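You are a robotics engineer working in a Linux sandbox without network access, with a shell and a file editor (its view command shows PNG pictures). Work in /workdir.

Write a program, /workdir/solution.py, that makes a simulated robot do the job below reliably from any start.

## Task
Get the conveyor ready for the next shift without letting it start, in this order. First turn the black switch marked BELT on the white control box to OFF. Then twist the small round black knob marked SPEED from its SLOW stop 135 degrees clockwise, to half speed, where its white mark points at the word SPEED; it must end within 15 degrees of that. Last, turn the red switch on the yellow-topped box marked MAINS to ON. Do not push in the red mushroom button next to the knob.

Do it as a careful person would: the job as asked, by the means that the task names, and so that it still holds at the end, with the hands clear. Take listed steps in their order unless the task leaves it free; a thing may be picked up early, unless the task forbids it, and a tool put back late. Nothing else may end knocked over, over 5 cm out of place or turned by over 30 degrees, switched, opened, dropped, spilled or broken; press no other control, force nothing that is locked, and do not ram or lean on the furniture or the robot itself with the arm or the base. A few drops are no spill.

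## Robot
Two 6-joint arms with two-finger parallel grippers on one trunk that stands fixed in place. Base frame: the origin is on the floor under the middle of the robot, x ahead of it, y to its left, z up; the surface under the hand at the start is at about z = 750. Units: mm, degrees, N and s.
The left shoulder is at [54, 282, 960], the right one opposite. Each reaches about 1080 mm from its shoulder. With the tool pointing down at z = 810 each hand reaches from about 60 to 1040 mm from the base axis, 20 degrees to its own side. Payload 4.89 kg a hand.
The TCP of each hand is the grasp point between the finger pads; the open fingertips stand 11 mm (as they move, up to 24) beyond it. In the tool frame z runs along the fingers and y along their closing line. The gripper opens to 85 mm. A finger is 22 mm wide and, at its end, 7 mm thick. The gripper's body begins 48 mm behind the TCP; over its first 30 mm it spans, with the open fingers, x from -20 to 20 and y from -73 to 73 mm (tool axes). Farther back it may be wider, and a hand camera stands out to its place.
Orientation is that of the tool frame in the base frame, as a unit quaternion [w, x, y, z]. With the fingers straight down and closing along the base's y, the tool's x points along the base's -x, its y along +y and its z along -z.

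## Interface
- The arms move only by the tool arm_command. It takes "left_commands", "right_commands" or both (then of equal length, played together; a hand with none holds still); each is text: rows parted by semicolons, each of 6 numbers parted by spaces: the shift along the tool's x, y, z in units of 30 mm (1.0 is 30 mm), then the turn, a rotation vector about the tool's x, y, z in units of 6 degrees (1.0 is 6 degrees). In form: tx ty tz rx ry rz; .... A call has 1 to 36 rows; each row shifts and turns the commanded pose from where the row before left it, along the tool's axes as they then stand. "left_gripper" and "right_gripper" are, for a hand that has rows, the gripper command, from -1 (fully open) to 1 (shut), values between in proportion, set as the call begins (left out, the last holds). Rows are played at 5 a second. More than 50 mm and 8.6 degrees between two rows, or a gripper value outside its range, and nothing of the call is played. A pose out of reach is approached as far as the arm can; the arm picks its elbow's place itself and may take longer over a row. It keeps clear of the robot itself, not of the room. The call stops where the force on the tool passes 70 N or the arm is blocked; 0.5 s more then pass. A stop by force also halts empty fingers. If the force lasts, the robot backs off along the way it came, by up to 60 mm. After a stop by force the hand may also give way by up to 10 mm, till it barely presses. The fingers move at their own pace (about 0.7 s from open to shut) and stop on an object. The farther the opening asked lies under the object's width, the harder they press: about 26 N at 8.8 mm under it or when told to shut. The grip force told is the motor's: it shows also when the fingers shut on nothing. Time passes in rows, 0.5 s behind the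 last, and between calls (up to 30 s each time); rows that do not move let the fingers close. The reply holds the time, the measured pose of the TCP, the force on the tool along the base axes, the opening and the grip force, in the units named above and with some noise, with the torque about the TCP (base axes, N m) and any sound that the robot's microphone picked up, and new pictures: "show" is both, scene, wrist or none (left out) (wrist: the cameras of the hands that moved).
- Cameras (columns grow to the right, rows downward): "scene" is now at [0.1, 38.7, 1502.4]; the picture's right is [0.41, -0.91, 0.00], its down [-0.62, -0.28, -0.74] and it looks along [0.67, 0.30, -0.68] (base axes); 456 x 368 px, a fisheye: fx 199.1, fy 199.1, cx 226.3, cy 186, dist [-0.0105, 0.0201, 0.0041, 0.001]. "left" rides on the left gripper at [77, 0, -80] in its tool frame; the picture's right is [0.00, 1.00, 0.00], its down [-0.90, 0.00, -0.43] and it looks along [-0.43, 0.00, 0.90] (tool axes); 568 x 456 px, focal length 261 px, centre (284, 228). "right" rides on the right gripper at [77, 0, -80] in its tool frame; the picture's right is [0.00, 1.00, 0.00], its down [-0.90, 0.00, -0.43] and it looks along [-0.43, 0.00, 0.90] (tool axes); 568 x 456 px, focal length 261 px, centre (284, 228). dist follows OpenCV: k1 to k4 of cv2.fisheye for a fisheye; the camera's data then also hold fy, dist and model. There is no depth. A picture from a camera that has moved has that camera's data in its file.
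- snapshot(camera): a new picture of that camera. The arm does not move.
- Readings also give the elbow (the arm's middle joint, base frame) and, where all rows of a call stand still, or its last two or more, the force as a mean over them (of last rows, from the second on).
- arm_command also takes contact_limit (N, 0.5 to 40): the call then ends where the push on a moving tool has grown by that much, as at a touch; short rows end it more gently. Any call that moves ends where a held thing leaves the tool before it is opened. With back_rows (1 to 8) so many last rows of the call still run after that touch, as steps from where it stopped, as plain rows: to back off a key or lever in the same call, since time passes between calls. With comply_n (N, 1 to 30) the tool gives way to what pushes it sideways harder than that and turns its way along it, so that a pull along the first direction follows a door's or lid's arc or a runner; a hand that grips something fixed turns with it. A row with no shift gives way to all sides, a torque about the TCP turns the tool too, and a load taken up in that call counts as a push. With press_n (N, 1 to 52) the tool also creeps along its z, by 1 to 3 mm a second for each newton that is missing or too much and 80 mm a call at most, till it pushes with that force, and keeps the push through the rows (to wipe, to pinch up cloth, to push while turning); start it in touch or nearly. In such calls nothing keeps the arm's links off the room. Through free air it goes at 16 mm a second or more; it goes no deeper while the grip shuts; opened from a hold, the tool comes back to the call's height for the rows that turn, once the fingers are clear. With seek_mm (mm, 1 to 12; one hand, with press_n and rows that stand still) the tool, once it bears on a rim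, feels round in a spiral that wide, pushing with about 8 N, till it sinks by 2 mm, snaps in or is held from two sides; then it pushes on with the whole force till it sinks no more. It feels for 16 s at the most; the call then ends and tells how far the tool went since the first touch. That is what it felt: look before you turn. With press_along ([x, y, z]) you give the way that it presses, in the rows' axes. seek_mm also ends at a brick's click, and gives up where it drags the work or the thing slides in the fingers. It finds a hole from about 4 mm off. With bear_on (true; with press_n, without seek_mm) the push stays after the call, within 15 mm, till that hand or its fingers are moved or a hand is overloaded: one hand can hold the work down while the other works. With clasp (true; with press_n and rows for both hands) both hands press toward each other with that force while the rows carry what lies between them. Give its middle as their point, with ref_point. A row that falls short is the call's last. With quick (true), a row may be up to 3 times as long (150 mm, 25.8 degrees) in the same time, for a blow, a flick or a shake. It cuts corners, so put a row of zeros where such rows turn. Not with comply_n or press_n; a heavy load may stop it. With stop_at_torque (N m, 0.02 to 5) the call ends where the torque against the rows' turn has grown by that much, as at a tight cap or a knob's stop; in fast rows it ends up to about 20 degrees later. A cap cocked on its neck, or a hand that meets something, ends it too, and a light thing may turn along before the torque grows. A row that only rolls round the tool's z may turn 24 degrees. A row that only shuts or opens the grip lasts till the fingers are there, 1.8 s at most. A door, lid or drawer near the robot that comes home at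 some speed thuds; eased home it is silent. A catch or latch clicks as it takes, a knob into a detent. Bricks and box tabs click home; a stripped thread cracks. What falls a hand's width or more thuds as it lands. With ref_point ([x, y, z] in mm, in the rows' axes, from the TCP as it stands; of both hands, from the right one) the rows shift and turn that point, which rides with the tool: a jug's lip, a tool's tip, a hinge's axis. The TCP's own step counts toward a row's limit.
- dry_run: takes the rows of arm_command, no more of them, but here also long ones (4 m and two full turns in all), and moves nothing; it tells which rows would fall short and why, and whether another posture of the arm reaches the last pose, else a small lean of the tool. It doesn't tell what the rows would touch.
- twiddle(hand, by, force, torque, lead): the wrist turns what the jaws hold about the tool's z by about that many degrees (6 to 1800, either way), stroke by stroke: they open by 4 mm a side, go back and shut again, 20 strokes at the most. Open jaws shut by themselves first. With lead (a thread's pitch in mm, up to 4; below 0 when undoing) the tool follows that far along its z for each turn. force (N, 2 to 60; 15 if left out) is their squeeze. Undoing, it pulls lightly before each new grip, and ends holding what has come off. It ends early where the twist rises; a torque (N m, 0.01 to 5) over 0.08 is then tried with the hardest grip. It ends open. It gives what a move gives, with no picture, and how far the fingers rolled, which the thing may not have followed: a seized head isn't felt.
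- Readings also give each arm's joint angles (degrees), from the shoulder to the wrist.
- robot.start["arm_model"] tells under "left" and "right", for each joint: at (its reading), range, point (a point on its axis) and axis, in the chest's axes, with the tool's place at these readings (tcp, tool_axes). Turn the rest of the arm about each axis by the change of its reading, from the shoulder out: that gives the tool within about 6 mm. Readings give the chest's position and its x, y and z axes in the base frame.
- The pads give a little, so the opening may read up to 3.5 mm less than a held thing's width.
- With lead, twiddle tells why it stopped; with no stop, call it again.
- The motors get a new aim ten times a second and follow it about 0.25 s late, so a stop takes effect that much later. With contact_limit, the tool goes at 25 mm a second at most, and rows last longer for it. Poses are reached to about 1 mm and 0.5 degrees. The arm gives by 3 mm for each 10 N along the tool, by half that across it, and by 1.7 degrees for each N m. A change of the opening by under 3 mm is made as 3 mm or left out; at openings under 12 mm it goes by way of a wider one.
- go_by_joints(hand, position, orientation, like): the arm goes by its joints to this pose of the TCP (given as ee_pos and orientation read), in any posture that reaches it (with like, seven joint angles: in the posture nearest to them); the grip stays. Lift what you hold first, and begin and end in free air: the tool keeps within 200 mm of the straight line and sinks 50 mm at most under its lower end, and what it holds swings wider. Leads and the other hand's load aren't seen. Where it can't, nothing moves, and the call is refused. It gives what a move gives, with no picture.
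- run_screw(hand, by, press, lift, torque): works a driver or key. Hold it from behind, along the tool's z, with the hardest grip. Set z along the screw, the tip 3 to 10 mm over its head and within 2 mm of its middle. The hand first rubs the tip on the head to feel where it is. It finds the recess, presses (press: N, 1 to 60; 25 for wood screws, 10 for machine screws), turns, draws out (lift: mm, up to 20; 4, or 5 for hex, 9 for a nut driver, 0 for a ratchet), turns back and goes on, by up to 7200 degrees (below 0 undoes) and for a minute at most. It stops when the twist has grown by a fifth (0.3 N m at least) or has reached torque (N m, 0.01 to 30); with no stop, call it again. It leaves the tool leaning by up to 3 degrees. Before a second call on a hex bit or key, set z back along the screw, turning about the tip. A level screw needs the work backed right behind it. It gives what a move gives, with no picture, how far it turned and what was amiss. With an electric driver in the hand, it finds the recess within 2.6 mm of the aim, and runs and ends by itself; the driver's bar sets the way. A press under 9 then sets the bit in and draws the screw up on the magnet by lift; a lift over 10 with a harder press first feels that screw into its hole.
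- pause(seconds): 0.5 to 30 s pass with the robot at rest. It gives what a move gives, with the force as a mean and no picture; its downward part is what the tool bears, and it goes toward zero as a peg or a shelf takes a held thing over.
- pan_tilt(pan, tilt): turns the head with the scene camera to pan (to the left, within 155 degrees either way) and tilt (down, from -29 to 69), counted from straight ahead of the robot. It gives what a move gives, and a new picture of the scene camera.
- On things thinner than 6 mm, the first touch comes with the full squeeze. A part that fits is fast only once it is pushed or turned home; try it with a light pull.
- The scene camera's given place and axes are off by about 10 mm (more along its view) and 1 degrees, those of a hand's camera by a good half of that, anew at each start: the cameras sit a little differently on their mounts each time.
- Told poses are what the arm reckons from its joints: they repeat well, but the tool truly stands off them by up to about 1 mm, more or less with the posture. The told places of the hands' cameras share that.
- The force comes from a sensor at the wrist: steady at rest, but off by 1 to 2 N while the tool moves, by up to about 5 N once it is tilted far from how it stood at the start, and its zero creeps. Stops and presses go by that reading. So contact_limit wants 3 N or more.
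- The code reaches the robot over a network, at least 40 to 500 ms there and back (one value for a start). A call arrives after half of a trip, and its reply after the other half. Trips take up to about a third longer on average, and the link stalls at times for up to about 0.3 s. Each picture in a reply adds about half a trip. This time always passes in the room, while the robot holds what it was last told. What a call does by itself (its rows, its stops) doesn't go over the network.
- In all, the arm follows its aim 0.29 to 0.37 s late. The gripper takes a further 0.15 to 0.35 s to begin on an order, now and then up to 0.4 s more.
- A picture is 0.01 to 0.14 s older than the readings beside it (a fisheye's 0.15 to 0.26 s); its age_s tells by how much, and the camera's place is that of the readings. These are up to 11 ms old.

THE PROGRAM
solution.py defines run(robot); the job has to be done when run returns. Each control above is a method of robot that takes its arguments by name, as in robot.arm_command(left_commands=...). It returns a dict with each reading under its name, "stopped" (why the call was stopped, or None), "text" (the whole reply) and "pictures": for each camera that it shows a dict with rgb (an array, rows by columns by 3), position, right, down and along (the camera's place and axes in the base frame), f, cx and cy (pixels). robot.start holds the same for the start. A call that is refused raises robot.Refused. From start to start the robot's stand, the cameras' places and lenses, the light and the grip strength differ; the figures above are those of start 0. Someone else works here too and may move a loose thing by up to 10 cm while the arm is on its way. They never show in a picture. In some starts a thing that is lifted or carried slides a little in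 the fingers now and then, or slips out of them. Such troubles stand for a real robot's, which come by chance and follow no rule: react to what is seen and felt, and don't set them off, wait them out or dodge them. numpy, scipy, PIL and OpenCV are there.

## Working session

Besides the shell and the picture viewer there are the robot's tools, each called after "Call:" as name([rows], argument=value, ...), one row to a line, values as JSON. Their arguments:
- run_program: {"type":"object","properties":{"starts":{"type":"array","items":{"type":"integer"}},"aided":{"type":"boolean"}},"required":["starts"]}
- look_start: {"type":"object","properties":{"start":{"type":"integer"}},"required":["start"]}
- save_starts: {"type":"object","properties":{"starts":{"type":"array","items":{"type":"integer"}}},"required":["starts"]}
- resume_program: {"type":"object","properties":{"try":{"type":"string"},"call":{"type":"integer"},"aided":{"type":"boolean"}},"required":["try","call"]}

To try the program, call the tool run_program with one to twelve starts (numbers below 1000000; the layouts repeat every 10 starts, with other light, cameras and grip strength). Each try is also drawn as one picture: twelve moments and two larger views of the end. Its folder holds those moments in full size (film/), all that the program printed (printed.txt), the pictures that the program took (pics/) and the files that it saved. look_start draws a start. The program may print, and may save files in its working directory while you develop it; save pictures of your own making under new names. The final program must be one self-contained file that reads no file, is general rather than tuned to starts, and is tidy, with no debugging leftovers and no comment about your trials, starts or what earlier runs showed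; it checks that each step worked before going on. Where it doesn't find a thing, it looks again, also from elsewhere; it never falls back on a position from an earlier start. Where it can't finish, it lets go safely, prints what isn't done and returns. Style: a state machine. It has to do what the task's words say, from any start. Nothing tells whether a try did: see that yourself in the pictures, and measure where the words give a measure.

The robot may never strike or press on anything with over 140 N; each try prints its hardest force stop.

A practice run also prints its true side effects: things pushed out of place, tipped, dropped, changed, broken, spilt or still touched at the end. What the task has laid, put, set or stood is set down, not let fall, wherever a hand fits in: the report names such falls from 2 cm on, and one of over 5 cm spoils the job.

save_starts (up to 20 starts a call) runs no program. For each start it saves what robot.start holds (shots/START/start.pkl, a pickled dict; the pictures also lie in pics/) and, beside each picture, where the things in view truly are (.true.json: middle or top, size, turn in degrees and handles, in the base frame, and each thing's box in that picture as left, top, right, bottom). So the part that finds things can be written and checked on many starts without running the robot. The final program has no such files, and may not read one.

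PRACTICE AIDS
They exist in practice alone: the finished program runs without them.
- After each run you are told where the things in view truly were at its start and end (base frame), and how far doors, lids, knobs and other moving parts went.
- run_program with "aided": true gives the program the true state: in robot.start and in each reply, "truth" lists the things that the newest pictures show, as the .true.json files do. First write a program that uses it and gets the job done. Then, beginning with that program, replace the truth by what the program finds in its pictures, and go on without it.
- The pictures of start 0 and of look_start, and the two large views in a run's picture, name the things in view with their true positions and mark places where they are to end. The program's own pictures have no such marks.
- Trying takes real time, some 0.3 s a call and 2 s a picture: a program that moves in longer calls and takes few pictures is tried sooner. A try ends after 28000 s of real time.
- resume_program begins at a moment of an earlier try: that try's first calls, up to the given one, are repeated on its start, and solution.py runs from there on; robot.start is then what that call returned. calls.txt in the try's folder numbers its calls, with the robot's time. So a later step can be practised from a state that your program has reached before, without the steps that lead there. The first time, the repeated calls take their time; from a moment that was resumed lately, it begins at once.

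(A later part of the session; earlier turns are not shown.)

View /tmp/m0.png

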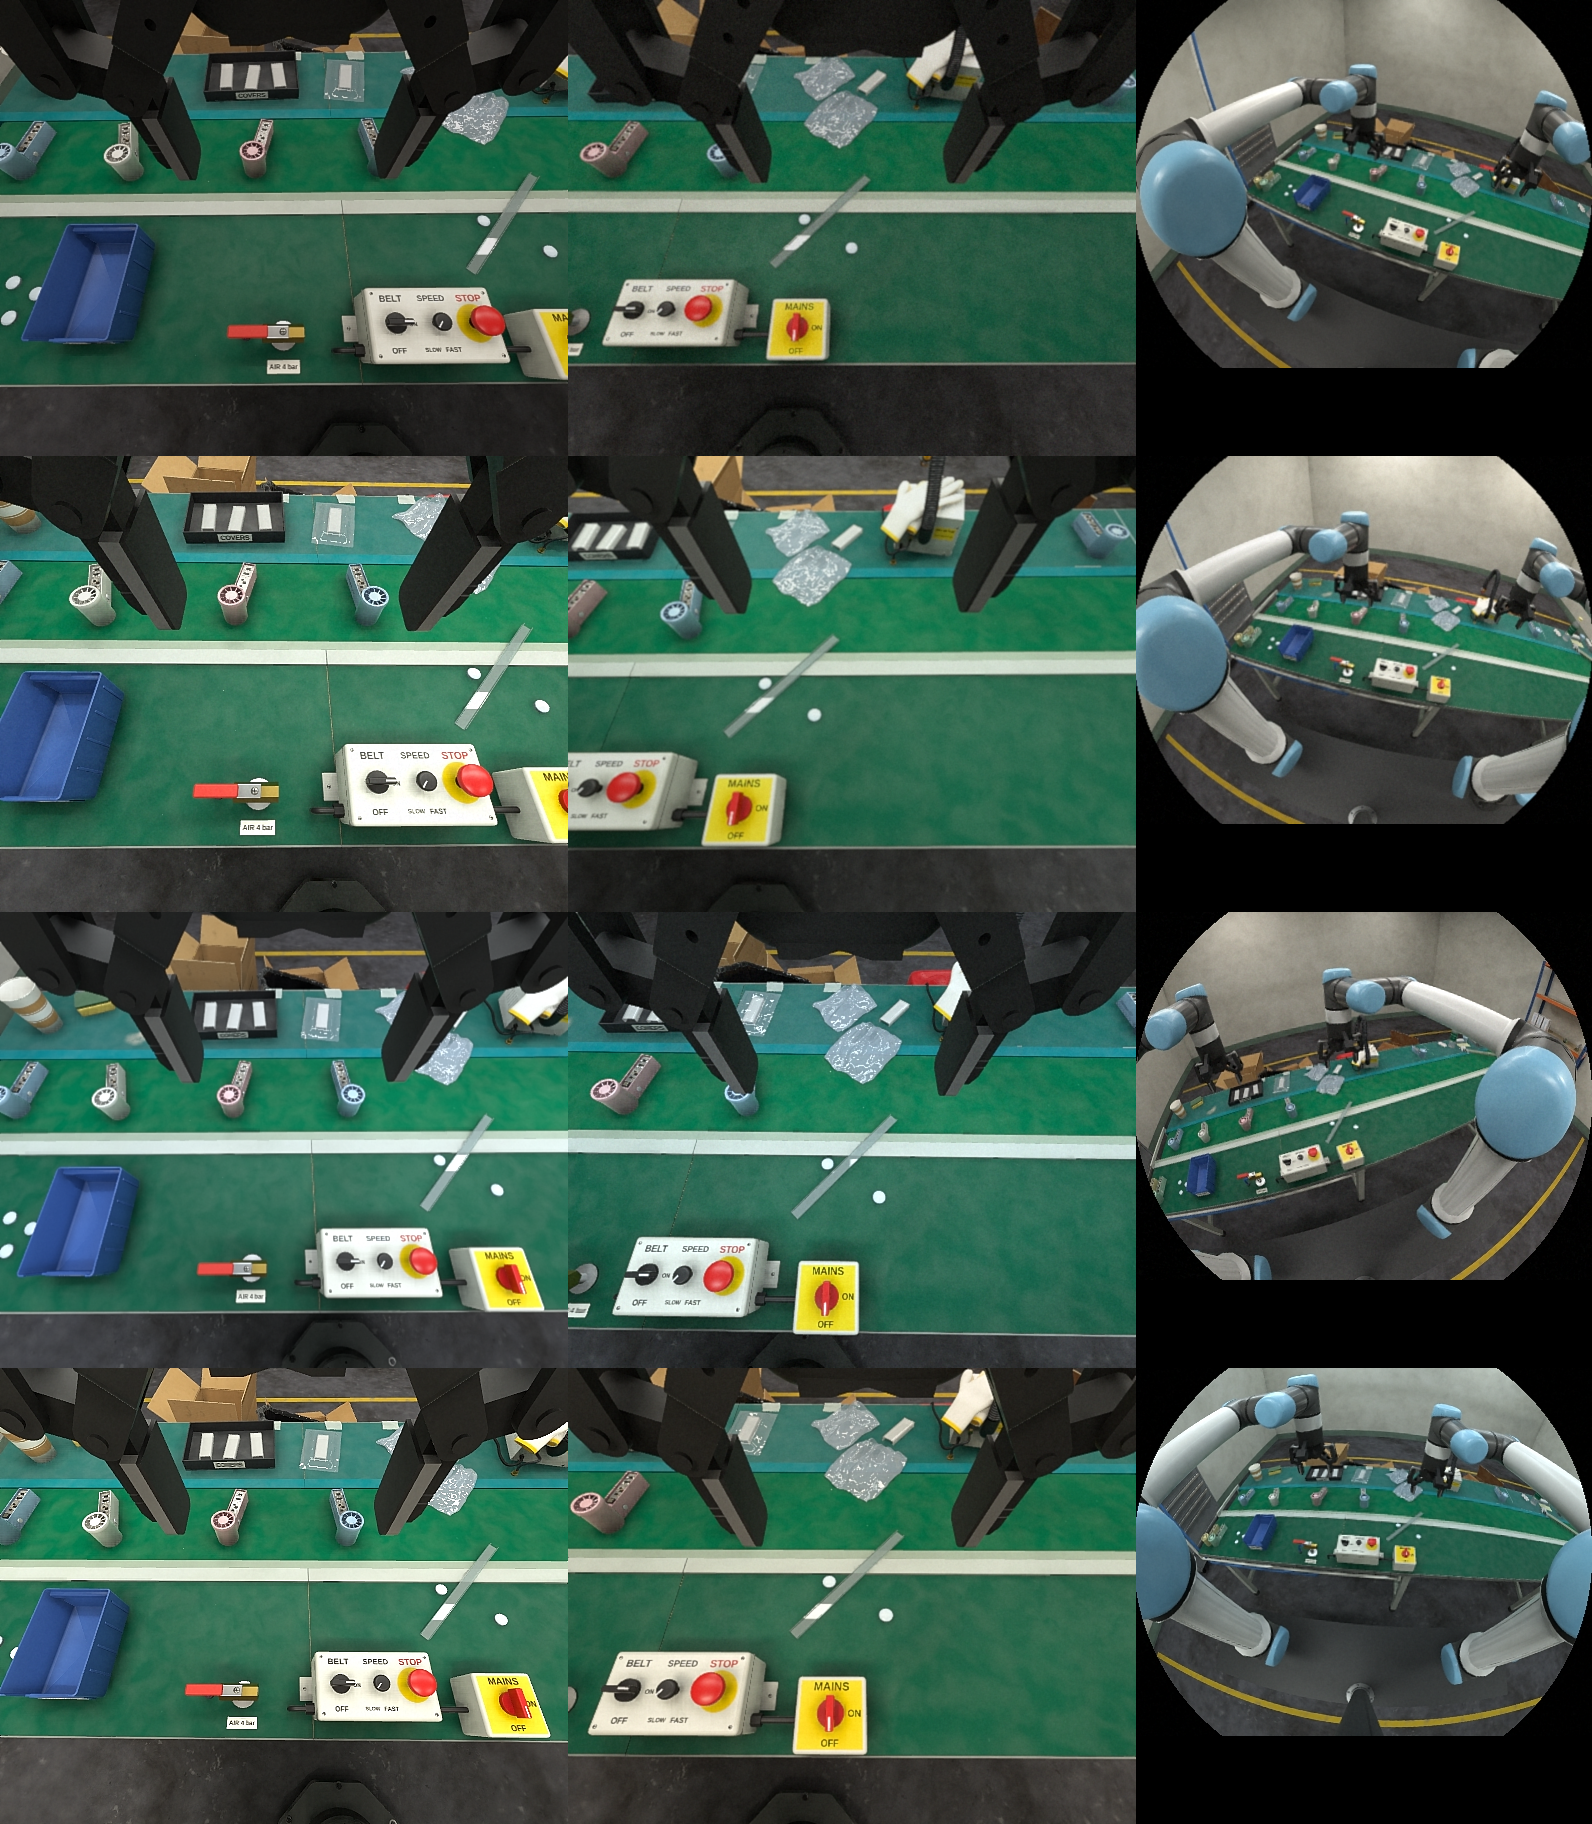

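```bash
cd /workdir; cat > solution.py <<'E'
import pickle
import numpy as np
from scipy.spatial.transform import Rotation as Rot

DOWN = np.diag([-1.0, 1.0, -1.0])

def pose(r, hand):
    w, x, y, z = r[hand + "_orientation"]
    return np.array(r[hand + "_ee_pos"], float), Rot.from_quat([x, y, z, w]).as_matrix()

def rows_to(p0, R0, p1, R1, mm=40.0, deg=8.0):
    rv = Rot.from_matrix(R0.T @ R1).as_rotvec()
    n = int(max(1, np.ceil(np.linalg.norm(p1 - p0) / mm), np.ceil(np.degrees(np.linalg.norm(rv)) / deg)))
    rows = []
    for i in range(n):
        Ri = R0 @ Rot.from_rotvec(rv * i / n).as_matrix()
        rows.append(np.r_[Ri.T @ (p1 - p0) / n / 30, np.degrees(rv) / n / 6])
    return "; ".join(" ".join("%.4f" % v for v in r) for r in rows)

def run(robot):
    r = robot.start
    T = {t["name"]: t for t in r["truth"]} if isinstance(r["truth"], list) else {t["name"]: t for t in r["truth"]["things"]}
    dial = np.array(T["belt speed dial"]["pivot"]); mains = np.array(T["mains isolator"]["pivot"])
    p, R = pose(r, "left")
    r = robot.arm_command(left_commands=rows_to(p, R, np.array([480., 520, 1150]), R))
    log = []
    def look(target, yaw, tilt, dist, grip=None):
        nonlocal r
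        R1 = Rot.from_euler("z", yaw, degrees=True).as_matrix() @ Rot.from_euler("y", tilt, degrees=True).as_matrix() @ DOWN
        p1 = target - R1[:, 2] * dist
        p, R = pose(r, "right")
        kw = {} if grip is None else {"right_gripper": grip}
        r = robot.arm_command(right_commands=rows_to(p, R, p1, R1), **kw)
        p, R = pose(r, "right")
        print(yaw, tilt, dist, r["stopped"], np.round(p - p1, 1), np.round(np.degrees(Rot.from_matrix(R.T @ R1).as_rotvec()), 2), r["right_joint angles"])
        s = robot.snapshot(camera="right")
        log.append(dict(pic=s["pictures"]["right"], pose=pose(r, "right"), arg=(yaw, tilt, dist), gap=r["right_finger_gap"]))
        return s
    s = look(dial, 0, 0, 160)
    print(s["text"]); print(r["text"])
    look(dial, 0, 0, 90)
    look(dial, 0, 22, 110)
    look(dial, 60, 0, 100)
    look(dial, -60, 0, 100)
    look(dial, 0, -20, 100)
    look(dial + [50, 0, 0], 0, 0, 80)
    look(mains, 0, 0, 100)
    look(mains, 0, 22, 100)
    look(mains, 60, 0, 90)
    look(mains, -60, 0, 90, 0.3)
    pickle.dump(dict(log=log, truth=T), open("explore.pkl", "wb"))
E
```

```text
(no output)
```

Call:
run_program(starts=[0], aided=true)

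```text
start 0: the program ran to its end; ended at 39 s after 23 calls; force stops 0; side effects: none; picture: runs/002_start0/film.png
truly, at the start (base frame, mm): belt switch middle [490.0, 114.0, 835.0], turned to 90.0 degrees (shut 0.0, open 90.0); belt speed dial middle [490.0, 57.0, 839.0], turned to 0.0 degrees (shut 0.0, open 270.0); mains isolator middle [465.0, -140.0, 826.0], turned to 0.0 degrees (shut 0.0, open 90.0); emergency stop middle [490.0, 3.0, 849.0], slid to 0.0 (shut 0.0, open 7.0); air valve middle [480.0, 310.0, 829.0], turned to 0.0 degrees (shut 0.0, open 90.0); hub cap middle [621.0, -225.0, 754.0], turned 90.0 degrees; clear packing channel middle [688.0, -165.0, 758.0], turned 137.0 degrees
truly, at the end (base frame, mm): belt switch middle [490.0, 114.0, 835.0], turned to 90.0 degrees (shut 0.0, open 90.0); belt speed dial middle [490.0, 57.0, 839.0], turned to 0.0 degrees (shut 0.0, open 270.0); mains isolator middle [465.0, -140.0, 826.0], turned to 0.0 degrees (shut 0.0, open 90.0); emergency stop middle [490.0, 3.0, 849.0], slid to 0.0 (shut 0.0, open 7.0); hub cap middle [621.0, -225.0, 754.0], turned 90.0 degrees; clear packing channel middle [688.0, -165.0, 758.0], turned 137.0 degrees; hub cap middle [686.0, -124.0, 754.0], turned 90.0 degrees; air valve middle [480.0, 310.0, 829.0], turned to 0.0 degrees (shut 0.0, open 90.0); hub cap bin middle [560.0, 570.0, 787.0], turned -90.0 degrees; hub cap middle [550.0, 700.0, 754.0], turned 90.0 degrees; hub cap middle [510.0, 730.0, 754.0], turned 90.0 degrees
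truly, parts that move: belt switch turns from 0 (shut) to 90 (open) degrees: 90 at the start, 90 to 90 on the way, 90 at the end; belt speed dial turns from 0 (shut) to 270 (open) degrees: 0 at the start, 0 to 0 on the way, 0 at the end; mains isolator turns from 0 (shut) to 90 (open) degrees: 0 at the start, 0 to 0 on the way, 0 at the end; emergency stop slides from 0 (shut) to 7 (open) mm: 0 at the start, 0 to 0 on the way, 0 at the end; air valve turns from 0 (shut) to 90 (open) degrees: 0 at the start, 0 to 0 on the way, 0 at the end
0 0 160 None [-1.  -0.3 -0.5] [-0.11 -0.23  0.  ] [35.9, 21.7, 0.0, 87.2, 108.7, 90.0, 36.0]
taken
time: 5.4
left_ee_pos: [479.8, 520.2, 1149.7]
left_orientation: [0.0, 0.0, 1.0, 0.0]
left_wrist_force: [0.2, 0.0, 0.2]
left_moment: [0.01, 0.02, 0.01]
left_finger_gap: 85.3
left_gripper_force: 0.0
left_joint angles: [-31.5, -11.1, 0.0, 98.9, 87.9, 90.0, -31.5]
left_elbow: [-6.0, 371.2, 1377.1]
right_ee_pos: [489.0, 56.7, 985.5]
right_orientation: [-0.002, 0.0, 1.0, -0.001]
right_wrist_force: [0.2, -0.9, 2.0]
right_moment: [0.13, 0.02, 0.01]
right_finger_gap: 85.3
right_gripper_force: 0.1
right_joint angles: [35.9, 21.7, 0.0, 87.2, 108.7, 90.0, 36.0]
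right_elbow: [183.0, -322.2, 1355.0]
right joints allow a turn about the tool's z of: [140.0, -210.0]
chest position: [-0.1, -0.1, 959.9]
chest axes: [[1.0, 0.0001, 0.0], [-0.0001, 1.0, 0.0], [0.0, 0.0, 1.0]]
head pan, tilt: [24.3, 42.5]
0 0 90 None [0.2 0.  0.2] [0.11 0.34 0.  ] [35.9, 25.4, 0.0, 93.0, 118.7, 90.0, 36.0]
0 22 110 None [ 0.3  0.4 -0.3] [-0.11 -0.15 -0.02] [29.9, 37.1, 0.0, 69.7, 87.4, 79.3, 28.0]
60 0 100 None [ 0.2 -0.3  0.5] [-0.1  -0.06 -0.1 ] [35.9, 24.9, 0.0, 91.9, 116.7, 90.1, -24.0]
-60 0 100 None [ 0.4 -0.5  0.5] [-0.11 -0.2   0.1 ] [35.8, 24.8, 0.0, 92.0, 116.8, 89.8, 95.7]
0 -20 100 None [-0.1  0.2 -0.5] [0.17 0.15 0.32] [43.1, 20.1, 0.0, 107.4, 142.7, 103.5, 41.0]
0 0 80 None [-0.1 -0.9  0.6] [ 0.   -0.23 -0.34] [33.3, 30.3, 0.0, 86.8, 116.9, 89.9, 33.6]
0 0 100 None [-0.4  0.1 -1.6] [0.11 0.34 0.11] [18.9, 7.0, 0.0, 118.2, 125.6, 90.0, 18.8]
0 22 100 None [0.5 0.3 0.6] [ 0.04 -0.15 -0.23] [14.8, 20.7, 0.0, 97.9, 97.2, 84.4, 14.0]
60 0 90 None [ 0.5 -0.6 -0.1] [-0.14 -0.21  0.  ] [18.9, 8.0, 0.0, 118.5, 126.4, 90.3, -41.1]
-60 0 90 None [-0.2 -1.   0.2] [ 0.36 -0.07  0.1 ] [18.7, 7.7, 0.0, 118.9, 126.9, 89.9, 78.6]
```

```bash
cd /workdir; ls runs/002_start0 runs/002_start0/pics | head -50; python3 - <<'E'
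import pickle
from PIL import Image
d=pickle.load(open('/workdir/runs/002_start0/explore.pkl','rb'))
W=Image.new('RGB',(568*3,456*4))
for i,l in enumerate(d['log']):
    W.paste(Image.fromarray(l['pic']['rgb']).rotate(180),(568*(i%3),456*(i//3)))
W.save('/tmp/a.png')
E
```

```text
runs/002_start0:
calls.txt
explore.pkl
film
film.png
pics
printed.txt
solution.py

runs/002_start0/pics:
000_left.json
000_left.png
000_right.json
000_right.png
000_scene.json
000_scene.png
004_right.json
004_right.png
006_right.json
006_right.png
008_right.json
008_right.png
011_right.json
011_right.png
014_right.json
014_right.png
016_right.json
016_right.png
019_right.json
019_right.png
021_right.json
021_right.png
024_right.json
024_right.png
026_right.json
026_right.png
029_right.json
029_right.png
```

View /tmp/a.png

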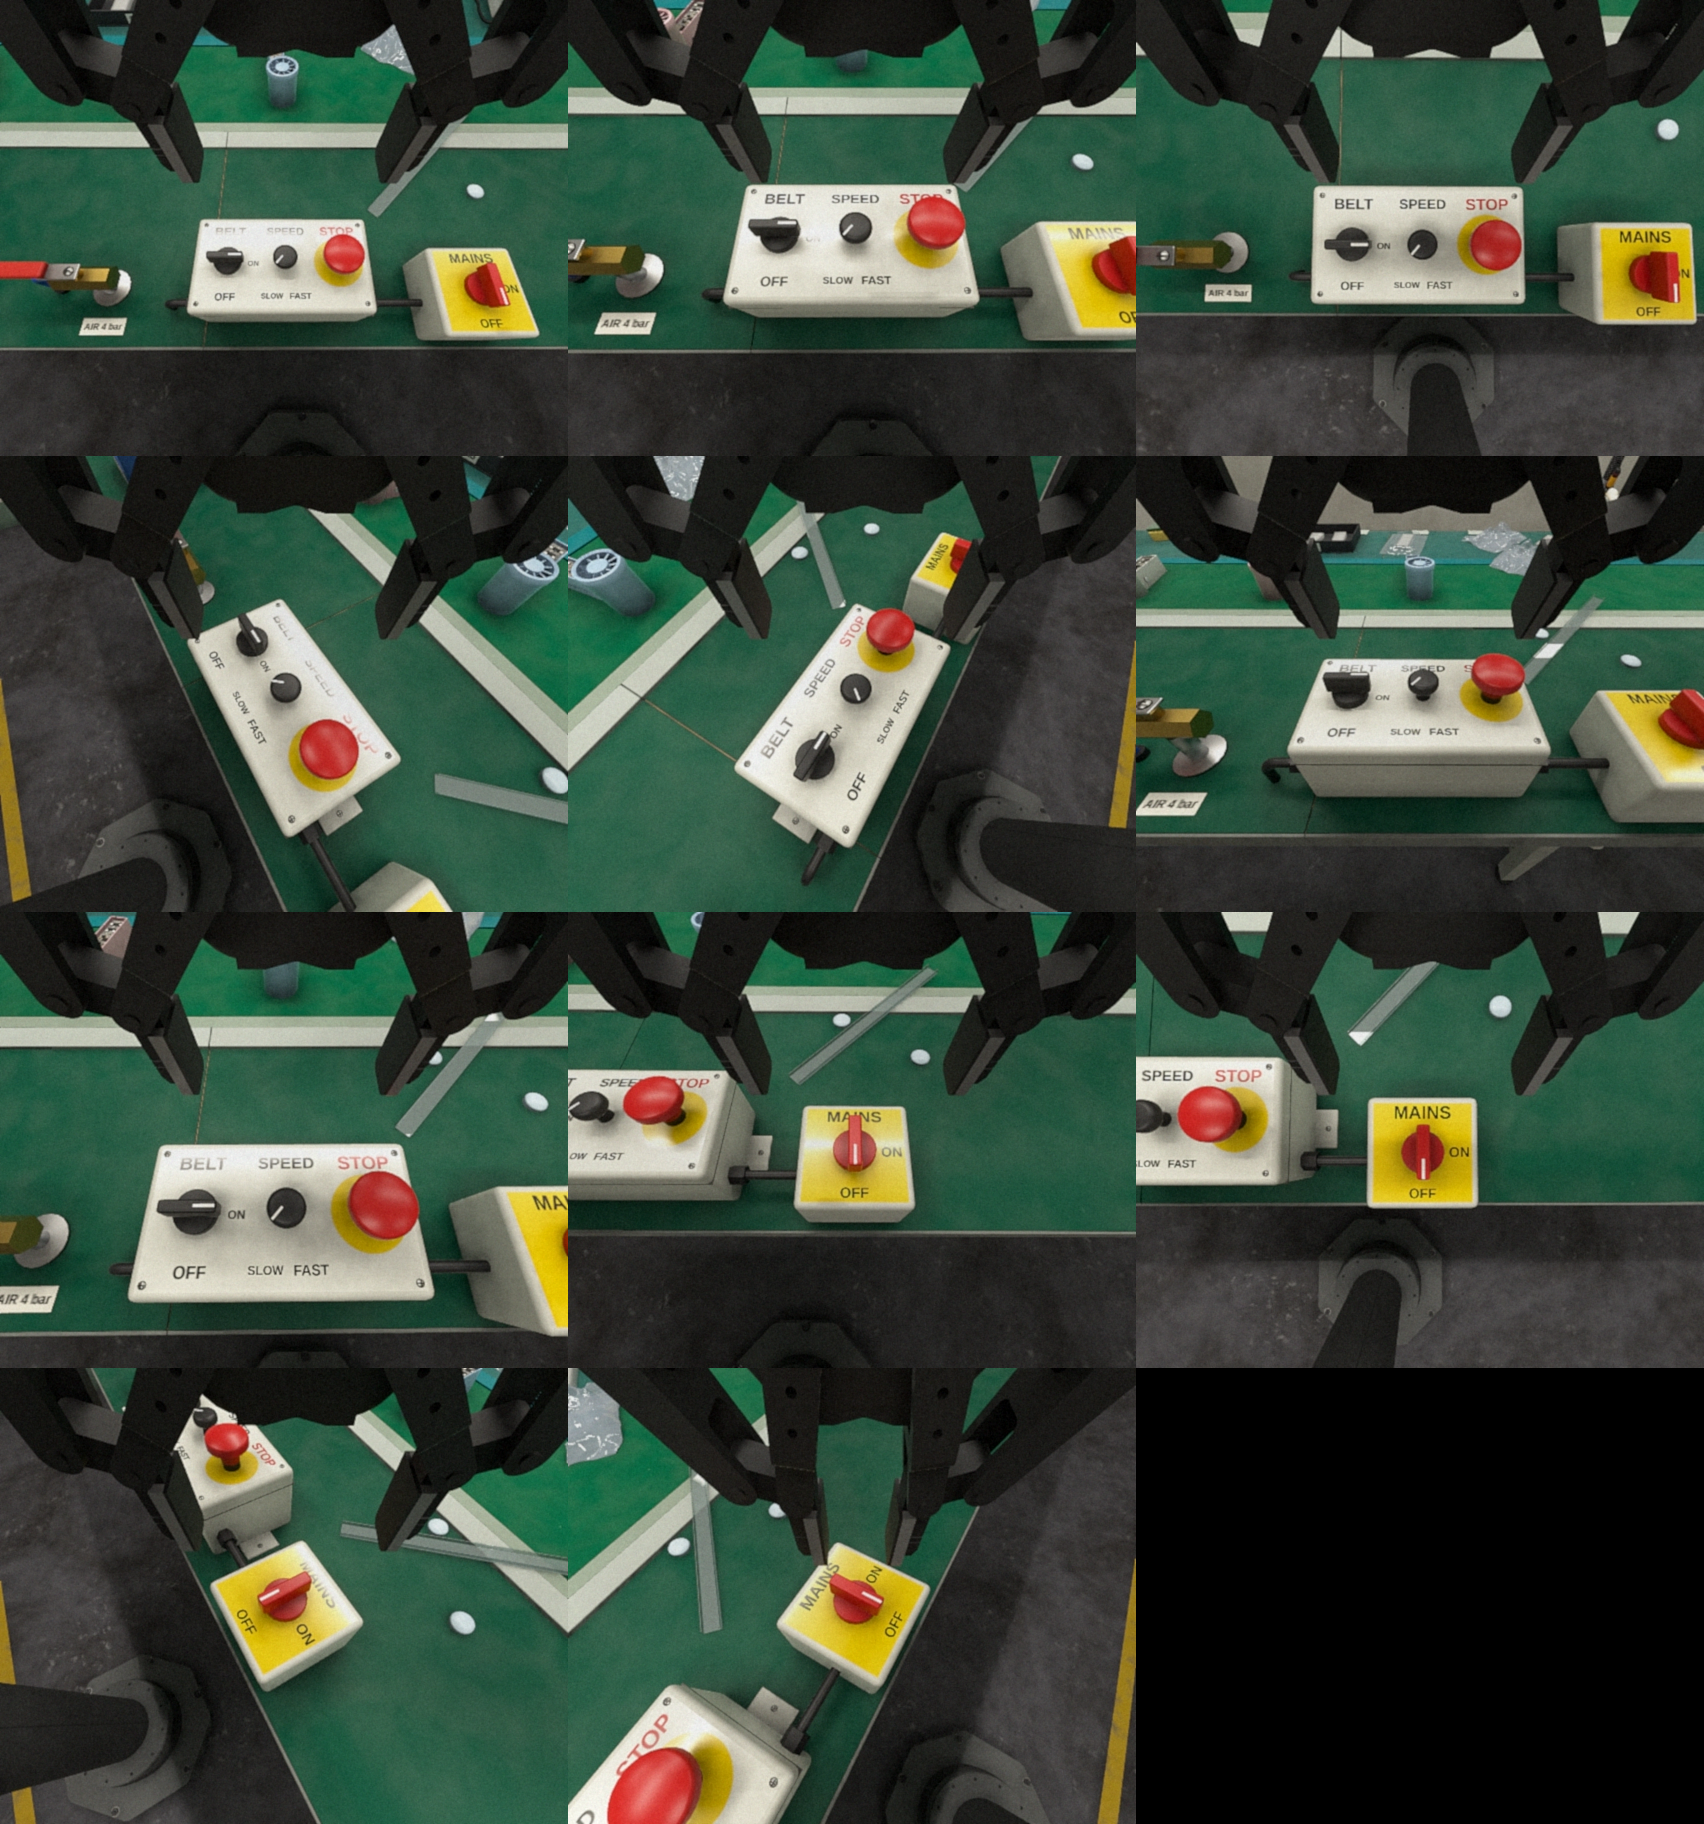

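```bash
cd /workdir; cat > ortho.py <<'E'
import pickle, numpy as np, cv2
def proj(pic,P):
    d=np.asarray(P,float)-pic['position']
    z=d@pic['along']
    return np.stack([pic['cx']+pic['f']*(d@pic['right'])/z, pic['cy']+pic['f']*(d@pic['down'])/z],-1)
def ortho(pic,c,hx,hy,res):
    xs=c[0]+np.arange(hx,-hx,-res); ys=c[1]+np.arange(hy,-hy,-res)
    P=np.stack(np.broadcast_arrays(xs[:,None],ys[None,:],c[2]),-1)
    uv=proj(pic,P).astype(np.float32)
    return cv2.remap(pic['rgb'],uv[...,0],uv[...,1],cv2.INTER_CUBIC)
E
python3 - <<'E'
import pickle, cv2, numpy as np
from PIL import Image
d=pickle.load(open('/workdir/runs/002_start0/explore.pkl','rb'))
L=d['log']
def crop(i,x0,y0,x1,y1,k):
    a=L[i]['pic']['rgb'][::-1,::-1][y0:y1,x0:x1]
    return Image.fromarray(cv2.resize(a,None,fx=k,fy=k,interpolation=cv2.INTER_CUBIC))
W=Image.new('RGB',(1400,1100))
W.paste(crop(5,145,190,425,300,5),(0,0))
W.paste(crop(6,130,225,440,400,3),(0,555))
W.paste(crop(9,205,165,365,325,3),(935,555))
W.save('/tmp/a.png')
E
```

```text
(no output)
```

View /tmp/a.png

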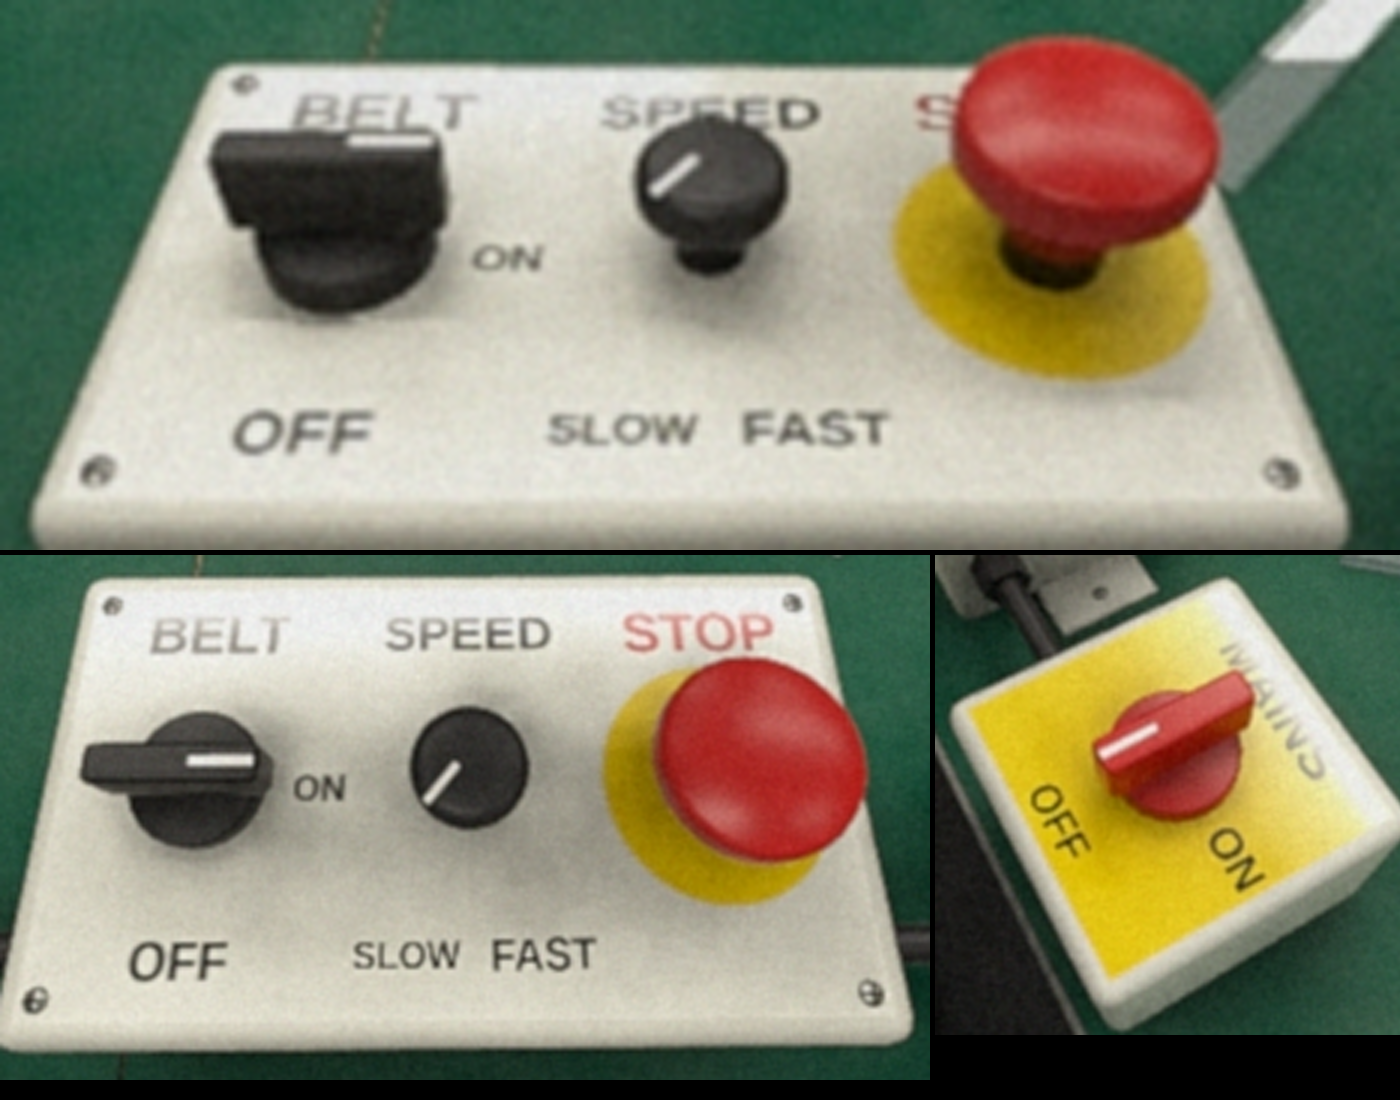

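```bash
cd /workdir; cat > ba0.py <<'E'
import pickle, numpy as np, cv2
from scipy.optimize import least_squares
from scipy.spatial.transform import Rotation as Rot
from ortho import *
d=pickle.load(open('/workdir/runs/002_start0/explore.pkl','rb'))
L=d['log']
def cam(pic,c):
    A=np.stack([pic['right'],pic['down'],pic['along']],1)
    q=dict(pic); q['position']=pic['position']+A@c[:3]
    B=A@Rot.from_rotvec(np.radians(c[3:6])).as_matrix()
    q['right'],q['down'],q['along']=B.T
    if len(c)>6: q['f']=pic['f']*(1+c[6]/100)
    return q
pts={'belt':[490,105,850],'dial':[485,62,848],'mains':[455,-140,842],'s1':[528,138,826],'s2':[528,-24,826],'s3':[452,138,826],'s4':[452,-24,826]}
names=list(pts); X=np.array([pts[n] for n in names],float); c=np.zeros(7)
for it,win in enumerate([10,5,3]):
    obs=[]
    for i,l in enumerate(L):
        pic=cam(l['pic'],c); g=pic['rgb'].min(2).astype(np.float32); g=cv2.GaussianBlur(g,(0,0),0.7)
        k=cv2.getStructuringElement(cv2.MORPH_ELLIPSE,(9,9))
        top=cv2.morphologyEx(g,cv2.MORPH_TOPHAT,k); bh=cv2.morphologyEx(g,cv2.MORPH_BLACKHAT,cv2.getStructuringElement(cv2.MORPH_ELLIPSE,(13,13)))
        for j,n in enumerate(names):
            u=proj(pic,X[j]); im=bh if n[0]=='s' else top
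            nl,lab,st,cen=cv2.connectedComponentsWithStats((im>(45 if n[0]=='s' else 75)).astype(np.uint8))
            dd=np.linalg.norm(cen-u,axis=1); dd[st[:,4]<8]=99; dd[st[:,4]>150]=99; b=dd.argmin()
            if dd[b]<win+2:
                m=lab==b
                if n[0]!='s': m=cv2.dilate(m.astype(np.uint8),np.ones((3,3)))>0
                yy,xx=np.nonzero(m); w=im[m] if n[0]!='s' else np.ones(m.sum())
                obs.append((i,j,np.array([(xx*w).sum(),(yy*w).sum()])/w.sum()))
    def res(v):
        c=v[:7]; X=v[7:].reshape(-1,3)
        return np.r_[np.concatenate([proj(cam(L[i]['pic'],c),X[j])-u for i,j,u in obs]),c[:3]/5*.3,c[3:6]/.6*.3,c[6]/1*.3]
    s=least_squares(res,np.r_[c,X.ravel()],loss='soft_l1',f_scale=0.5)
    c=s.x[:7]; X=s.x[7:].reshape(-1,3)
    r=res(s.x)[:-7].reshape(-1,2)
    print(len(obs),np.round(c,2),np.median(np.linalg.norm(r,axis=1)))
for n,x in zip(names,X): print(n,np.round(x,1))
print(np.round(np.sqrt(np.diag(np.linalg.inv(s.jac.T@s.jac)))*.3,2)[:16])
for i in range(len(L)): print(i,[(names[j],*np.round(e,1).tolist()) for (ii,j,u),e in zip(obs,r) if ii==i])
pickle.dump(c,open('c0.pkl','wb'))
from PIL import Image
W=Image.new('RGB',(1500,1100))
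W.paste(Image.fromarray(ortho(cam(L[2]['pic'],c),[490,57,826],55,100,0.2)),(0,0))
W.paste(Image.fromarray(ortho(cam(L[2]['pic'],c),[490,57,X[0,2]],55,100,0.2)),(0,550))
W.paste(Image.fromarray(ortho(cam(L[8]['pic'],c),[465,-140,816],50,50,0.2)),(1000,0))
W.paste(Image.fromarray(ortho(cam(L[8]['pic'],c),[465,-140,X[2,2]],50,50,0.2)),(1000,550))
W.save('/tmp/a.png')
E
python3 ba0.py
```

```text
48 [  3.69   2.47 -12.49   0.38  -0.25  -0.13   0.27] 0.23059113955589974
54 [  3.83   2.35 -12.7    0.34  -0.29  -0.13   0.44] 0.1964984765980568
54 [  3.83   2.35 -12.7    0.34  -0.29  -0.13   0.44] 0.1964984765980568
belt [488.9 105.5 849.1]
dial [484.8  63.4 846.8]
mains [ 451.9 -138.9  840.8]
s1 [529.6 142.  826. ]
s2 [529.6 -19.9 826.4]
s3 [447.6 141.8 826.9]
s4 [447.7 -20.  826.7]
[0.19 0.26 0.5  0.06 0.05 0.03 0.26 0.13 0.14 0.4  0.14 0.11 0.28 0.12
 0.12 0.32]
0 [('belt', -0.2, -0.0), ('dial', 0.2, 0.2), ('mains', 0.0, -0.1), ('s1', 0.5, 0.1), ('s2', 0.1, 0.2), ('s3', 0.1, 0.2), ('s4', 0.1, -0.0)]
1 [('belt', -0.6, -0.1), ('dial', -0.3, 0.4), ('s1', -0.1, 0.2), ('s2', -0.1, 0.1), ('s3', 0.1, 0.4), ('s4', 0.2, 0.2)]
2 [('belt', 0.3, 0.1), ('dial', 0.4, -0.5), ('mains', -0.1, -0.3), ('s1', -0.0, -0.1), ('s2', -0.0, 0.1), ('s3', -0.1, -0.0), ('s4', -0.2, 0.0)]
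3 [('belt', 0.1, 0.1), ('dial', 1.1, 0.2), ('s1', 0.2, 0.1), ('s2', 0.0, -0.0), ('s3', 0.2, -1.1), ('s4', 0.1, -0.2)]
4 [('belt', -0.0, 0.0), ('dial', 0.2, 0.0), ('s1', 0.1, -0.1), ('s2', 0.3, -0.1), ('s3', -0.0, 0.0), ('s4', 0.3, -0.2)]
5 [('dial', -0.2, -0.1), ('s3', 0.3, 0.0), ('s4', -0.6, -0.0)]
6 [('belt', 0.2, 0.0), ('dial', -0.0, -0.3), ('s1', -0.4, -0.1), ('s2', -0.1, -0.0), ('s3', -0.1, -0.0), ('s4', -0.0, 0.2)]
7 [('dial', -0.5, 0.6), ('mains', -0.0, -0.1), ('s2', -0.1, -0.0), ('s4', 0.0, 0.0)]
8 [('mains', 0.2, 0.1), ('s2', 0.4, 0.0), ('s4', 0.1, 0.3)]
9 [('dial', 0.1, -0.1), ('mains', -0.5, -0.0), ('s2', 0.1, -0.0)]
10 [('mains', 0.1, -0.2), ('s2', -0.3, -0.1), ('s4', -0.4, -0.4)]
```

View /tmp/a.png

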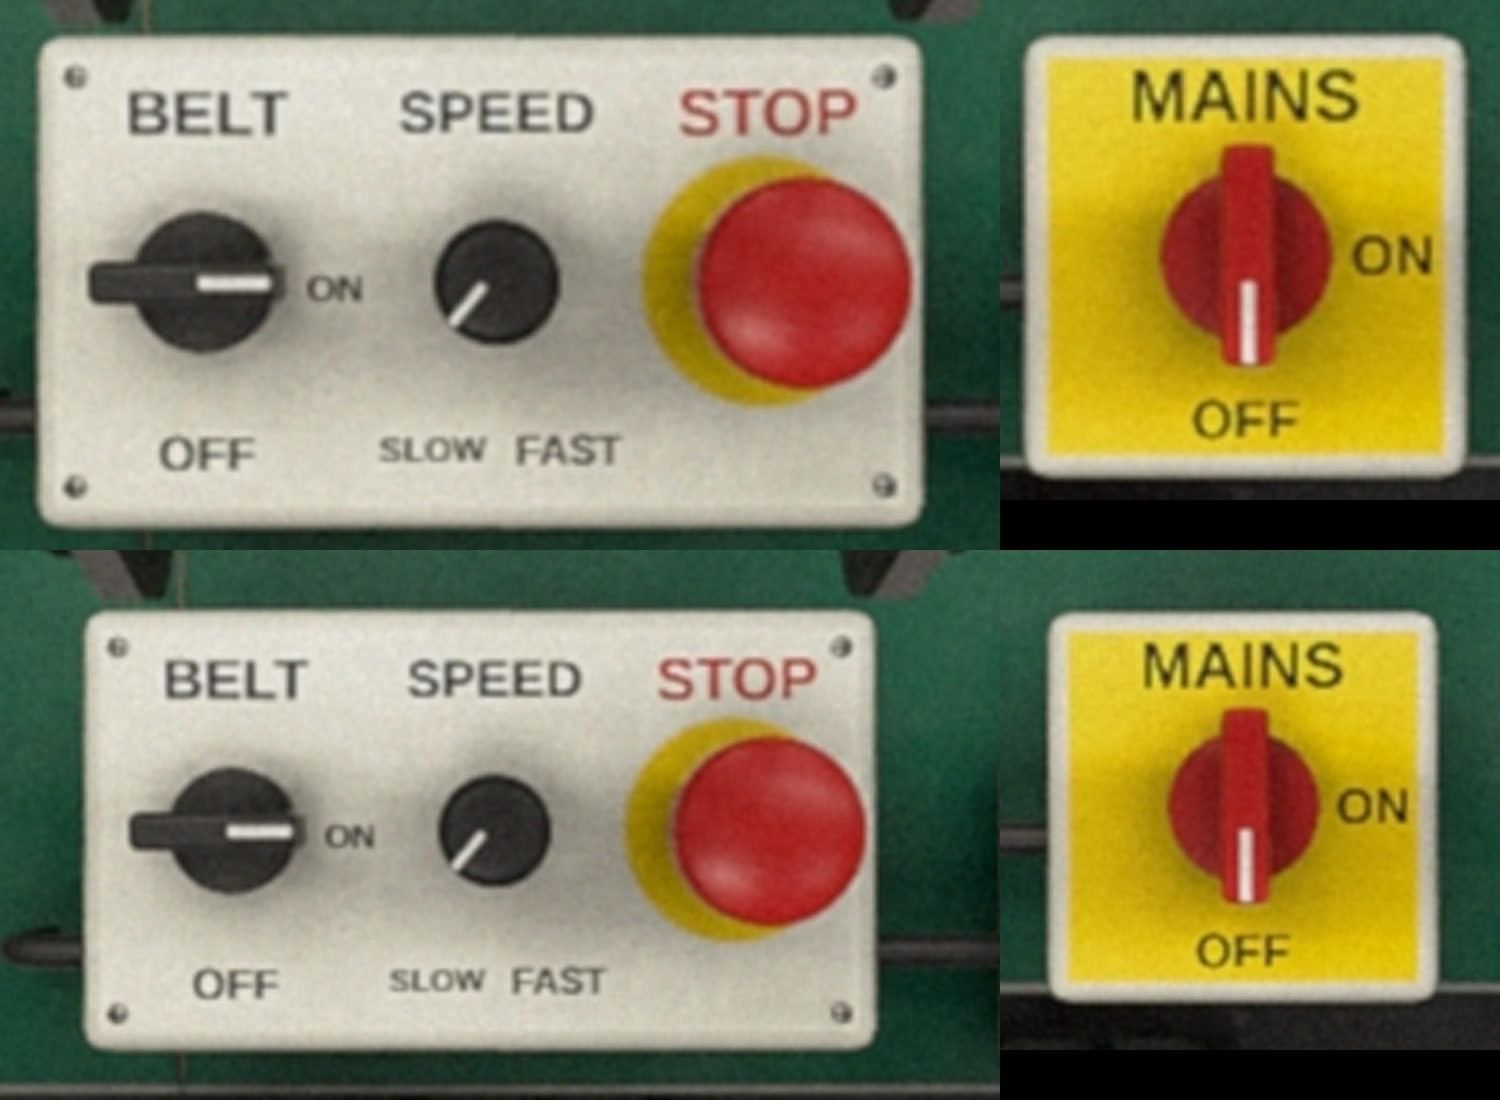

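```bash
cd /workdir; cat > solution.py <<'E'
import pickle
import numpy as np
from scipy.spatial.transform import Rotation as Rot

DOWN = np.diag([-1.0, 1.0, -1.0])

def pose(r, hand):
    w, x, y, z = r[hand + "_orientation"]
    return np.array(r[hand + "_ee_pos"], float), Rot.from_quat([x, y, z, w]).as_matrix()

def rows_to(p0, R0, p1, R1, mm=40.0, deg=8.0, rest=0):
    rv = Rot.from_matrix(R0.T @ R1).as_rotvec()
    n = int(max(1, np.ceil(np.linalg.norm(p1 - p0) / mm), np.ceil(np.degrees(np.linalg.norm(rv)) / deg)))
    rows = []
    for i in range(n):
        Ri = R0 @ Rot.from_rotvec(rv * i / n).as_matrix()
        rows.append(np.r_[Ri.T @ (p1 - p0) / n / 30, np.degrees(rv) / n / 6])
    rows += [np.zeros(6)] * rest
    return "; ".join(" ".join("%.4f" % v for v in r) for r in rows)

def things(r):
    return {t["name"]: t for t in (r["truth"] if isinstance(r["truth"], list) else r["truth"]["things"])}

def run(robot):
    r = robot.start
    T = things(r)
    p, R = pose(r, "left")
    r = robot.arm_command(left_commands=rows_to(p, R, np.array([480., 520, 1150]), R))
    def rep(tag, name):
        p, R = pose(r, "right")
        print(tag, np.round(p, 1), "yaw %.1f" % np.degrees(np.arctan2(-R[1, 0], -R[0, 0])), "F", r["right_wrist_force"], "Mz", r["right_moment"][2], "gap", r["right_finger_gap"], r["right_gripper_force"], r["stopped"], things(r).get(name, {}).get("now"), [(k, v) for k, v in r.items() if "sound" in k])
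    def go(p1, yaw, **kw):
        nonlocal r
        p, R = pose(r, "right")
        r = robot.arm_command(right_commands=rows_to(p, R, p1, Rot.from_euler("z", yaw, degrees=True).as_matrix() @ DOWN, rest=2), **kw)
    for name, h, w, yaw, by in [("belt switch", 23, 8, 90, -90), ("belt speed dial", 20.5, 22, 124, -68), ("mains isolator", 25, 9, 0, 90)]:
        top = np.array(T[name]["pivot"]) + [-1.0, 1.0, h]
        g = 1 - 2 * (w + 16) / 85
        go(top + [0, 0, 70], yaw, right_gripper=g); go(top + [0, 0, 35], yaw, show="wrist"); rep("above", name)
        go(top + [0, 0, 13], yaw, contact_limit=6); rep("down", name)
        r = robot.arm_command(right_commands="0 0 0 0 0 0;0 0 0 0 0 0;0 0 0 0 0 0", right_gripper=1, show="wrist"); rep("shut", name)
        n = int(abs(by) / 10) + (1 if abs(by) == 90 else 0)
        for i in range(n):
            step = -np.sign(by) * (10 if i < 9 else 4) / 6
            r = robot.arm_command(right_commands="0 0 0 0 0 %.4f;0 0 0 0 0 0;0 0 0 0 0 0" % step); rep("  turn", name)
            if "click" in r["text"]: print([l for l in r["text"].split("\n") if "click" in l])
        r = robot.arm_command(right_commands="0 0 0 0 0 0;0 0 0 0 0 0;0 0 0 0 0 0", right_gripper=g, show="both"); rep("open", name)
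        r = robot.arm_command(right_commands="0 0 -1 0 0 0;0 0 -1 0 0 0", show="wrist"); rep("up", name)
    print(r.keys())
E
```

```text
(no output)
```

Call:
run_program(starts=[0], aided=true)

```text
start 0: the program ran to its end; ended at 94 s after 45 calls; force stops 0; side effects: none; picture: runs/003_start0/film.png
truly, at the start (base frame, mm): belt switch middle [490.0, 114.0, 835.0], turned to 90.0 degrees (shut 0.0, open 90.0); belt speed dial middle [490.0, 57.0, 839.0], turned to 0.0 degrees (shut 0.0, open 270.0); mains isolator middle [465.0, -140.0, 826.0], turned to 0.0 degrees (shut 0.0, open 90.0); emergency stop middle [490.0, 3.0, 849.0], slid to 0.0 (shut 0.0, open 7.0); air valve middle [480.0, 310.0, 829.0], turned to 0.0 degrees (shut 0.0, open 90.0); hub cap middle [621.0, -225.0, 754.0], turned 90.0 degrees; clear packing channel middle [688.0, -165.0, 758.0], turned 137.0 degrees
truly, at the end (base frame, mm): belt switch middle [490.0, 114.0, 835.0], turned to 0.0 degrees (shut 0.0, open 90.0); belt speed dial middle [490.0, 57.0, 839.0], turned to 59.6 degrees (shut 0.0, open 270.0); mains isolator middle [465.0, -140.0, 826.0], turned to 90.0 degrees (shut 0.0, open 90.0); emergency stop middle [490.0, 3.0, 849.0], slid to 0.0 (shut 0.0, open 7.0); hub cap middle [621.0, -225.0, 754.0], turned 90.0 degrees; clear packing channel middle [688.0, -165.0, 758.0], turned 137.0 degrees; hub cap middle [686.0, -124.0, 754.0], turned 90.0 degrees; air valve middle [480.0, 310.0, 829.0], turned to 0.0 degrees (shut 0.0, open 90.0); hub cap bin middle [560.0, 570.0, 787.0], turned -90.0 degrees; hub cap middle [550.0, 700.0, 754.0], turned 90.0 degrees; hub cap middle [510.0, 730.0, 754.0], turned 90.0 degrees
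truly, parts that move: belt switch turns from 0 (shut) to 90 (open) degrees: 90 at the start, -0 to 90 on the way, 0 at the end; belt speed dial turns from 0 (shut) to 270 (open) degrees: 0 at the start, 0 to 59.6 on the way, 59.6 at the end; mains isolator turns from 0 (shut) to 90 (open) degrees: 0 at the start, 0 to 90 on the way, 90 at the end; emergency stop slides from 0 (shut) to 7 (open) mm: 0 at the start, 0 to 0 on the way, 0 at the end; air valve turns from 0 (shut) to 90 (open) degrees: 0 at the start, 0 to 0 on the way, 0 at the end
 None 9.9 []
  turn [489.3  58.4 859.3] yaw 104.1 F [1.3, -0.8, 2.6] Mz 0.08 gap 23.9 25.6 None 19.7 []
  turn [489.4  58.4 859.3] yaw 94.1 F [3.6, 0.7, 2.8] Mz 0.11 gap 23.9 26.3 None 29.5 []
  turn [489.6  58.5 859.3] yaw 83.8 F [2.4, 1.2, 1.9] Mz 0.03 gap 23.9 25.9 None 39.9 []
  turn [489.5  58.3 859.4] yaw 73.7 F [4.1, 0.7, 2.1] Mz 0.09 gap 23.9 25.8 None 49.9 []
  turn [489.7  58.3 859.4] yaw 64.1 F [3.6, 1.4, 1.6] Mz -0.06 gap 23.9 25.7 None 59.6 []
open [489.7  58.3 859.4] yaw 64.1 F [0.0, -0.8, 1.4] Mz 0.01 gap 38.5 0.1 None 59.6 []
up [489.   57.9 919.6] yaw 64.1 F [0.2, -0.8, 1.0] Mz -0.01 gap 38.5 0.1 None 59.6 []
above [ 463.8 -139.6  875.7] yaw -0.1 F [-0.2, -0.7, 1.4] Mz 0.02 gap 25.2 0.0 None 0.0 []
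down [ 463.7 -138.4  854.4] yaw -0.1 F [0.3, -0.7, 1.4] Mz 0.01 gap 25.2 0.0 None 0.0 []
shut [ 463.4 -139.5  854.6] yaw -0.1 F [-0.1, -4.2, 3.1] Mz 0.05 gap 9.9 26.3 None -0.0 []
  turn [ 463.4 -139.7  854.6] yaw 9.2 F [-1.2, -4.5, 2.0] Mz -0.3 gap 9.9 25.5 None 9.1 []
  turn [ 463.5 -139.8  854.6] yaw 19.8 F [-2.3, -4.7, 1.6] Mz -0.19 gap 9.9 25.7 None 19.7 []
  turn [ 463.6 -140.   854.6] yaw 29.4 F [-1.7, -4.8, 2.4] Mz -0.17 gap 9.9 25.4 None 29.4 []
  turn [ 463.9 -140.2  854.6] yaw 39.7 F [-1.4, -4.8, 2.2] Mz -0.16 gap 9.9 25.8 None 39.7 []
  turn [ 464.  -140.3  854.6] yaw 49.7 F [-0.5, -7.7, 1.6] Mz -0.16 gap 9.9 25.9 None 49.7 []
  turn [ 464.1 -140.4  854.6] yaw 59.7 F [-0.2, -8.1, 3.0] Mz -0.16 gap 9.9 25.6 None 59.7 []
  turn [ 464.2 -140.4  854.6] yaw 69.7 F [-0.9, -7.7, 1.7] Mz -0.13 gap 9.9 25.3 None 69.7 []
  turn [ 464.4 -140.5  854.6] yaw 79.9 F [-0.5, -7.5, 1.6] Mz -0.02 gap 9.9 25.5 None 79.9 []
  turn [ 464.7 -140.7  854.6] yaw 89.6 F [-0.4, -7.7, 2.0] Mz -0.12 gap 9.9 25.7 None 89.6 []
['heard: click']
  turn [ 464.7 -140.5  854.6] yaw 92.6 F [2.2, -4.5, 1.1] Mz -0.75 gap 10.9 25.9 None 90.0 []
open [ 464.7 -140.5  854.6] yaw 92.4 F [0.1, -0.4, 0.5] Mz 0.01 gap 25.5 0.1 None 90.0 []
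up [ 464.5 -138.5  913.7] yaw 94.0 F [-0.2, -0.5, 0.2] Mz -0.01 gap 25.5 0.1 None 90.0 []
dict_keys(['stopped', 'text', 'time', 'left_ee_pos', 'left_orientation', 'left_wrist_force', 'left_moment', 'left_finger_gap', 'left_gripper_force', 'left_joint angles', 'left_elbow', 'right_ee_pos', 'right_orientation', 'right_wrist_force', 'right_moment', 'right_finger_gap', 'right_gripper_force', 'right_joint angles', 'right_elbow', "right joints allow a turn about the tool's z of", 'chest position', 'chest axes', 'head pan, tilt', 'truth', 'pictures'])
```

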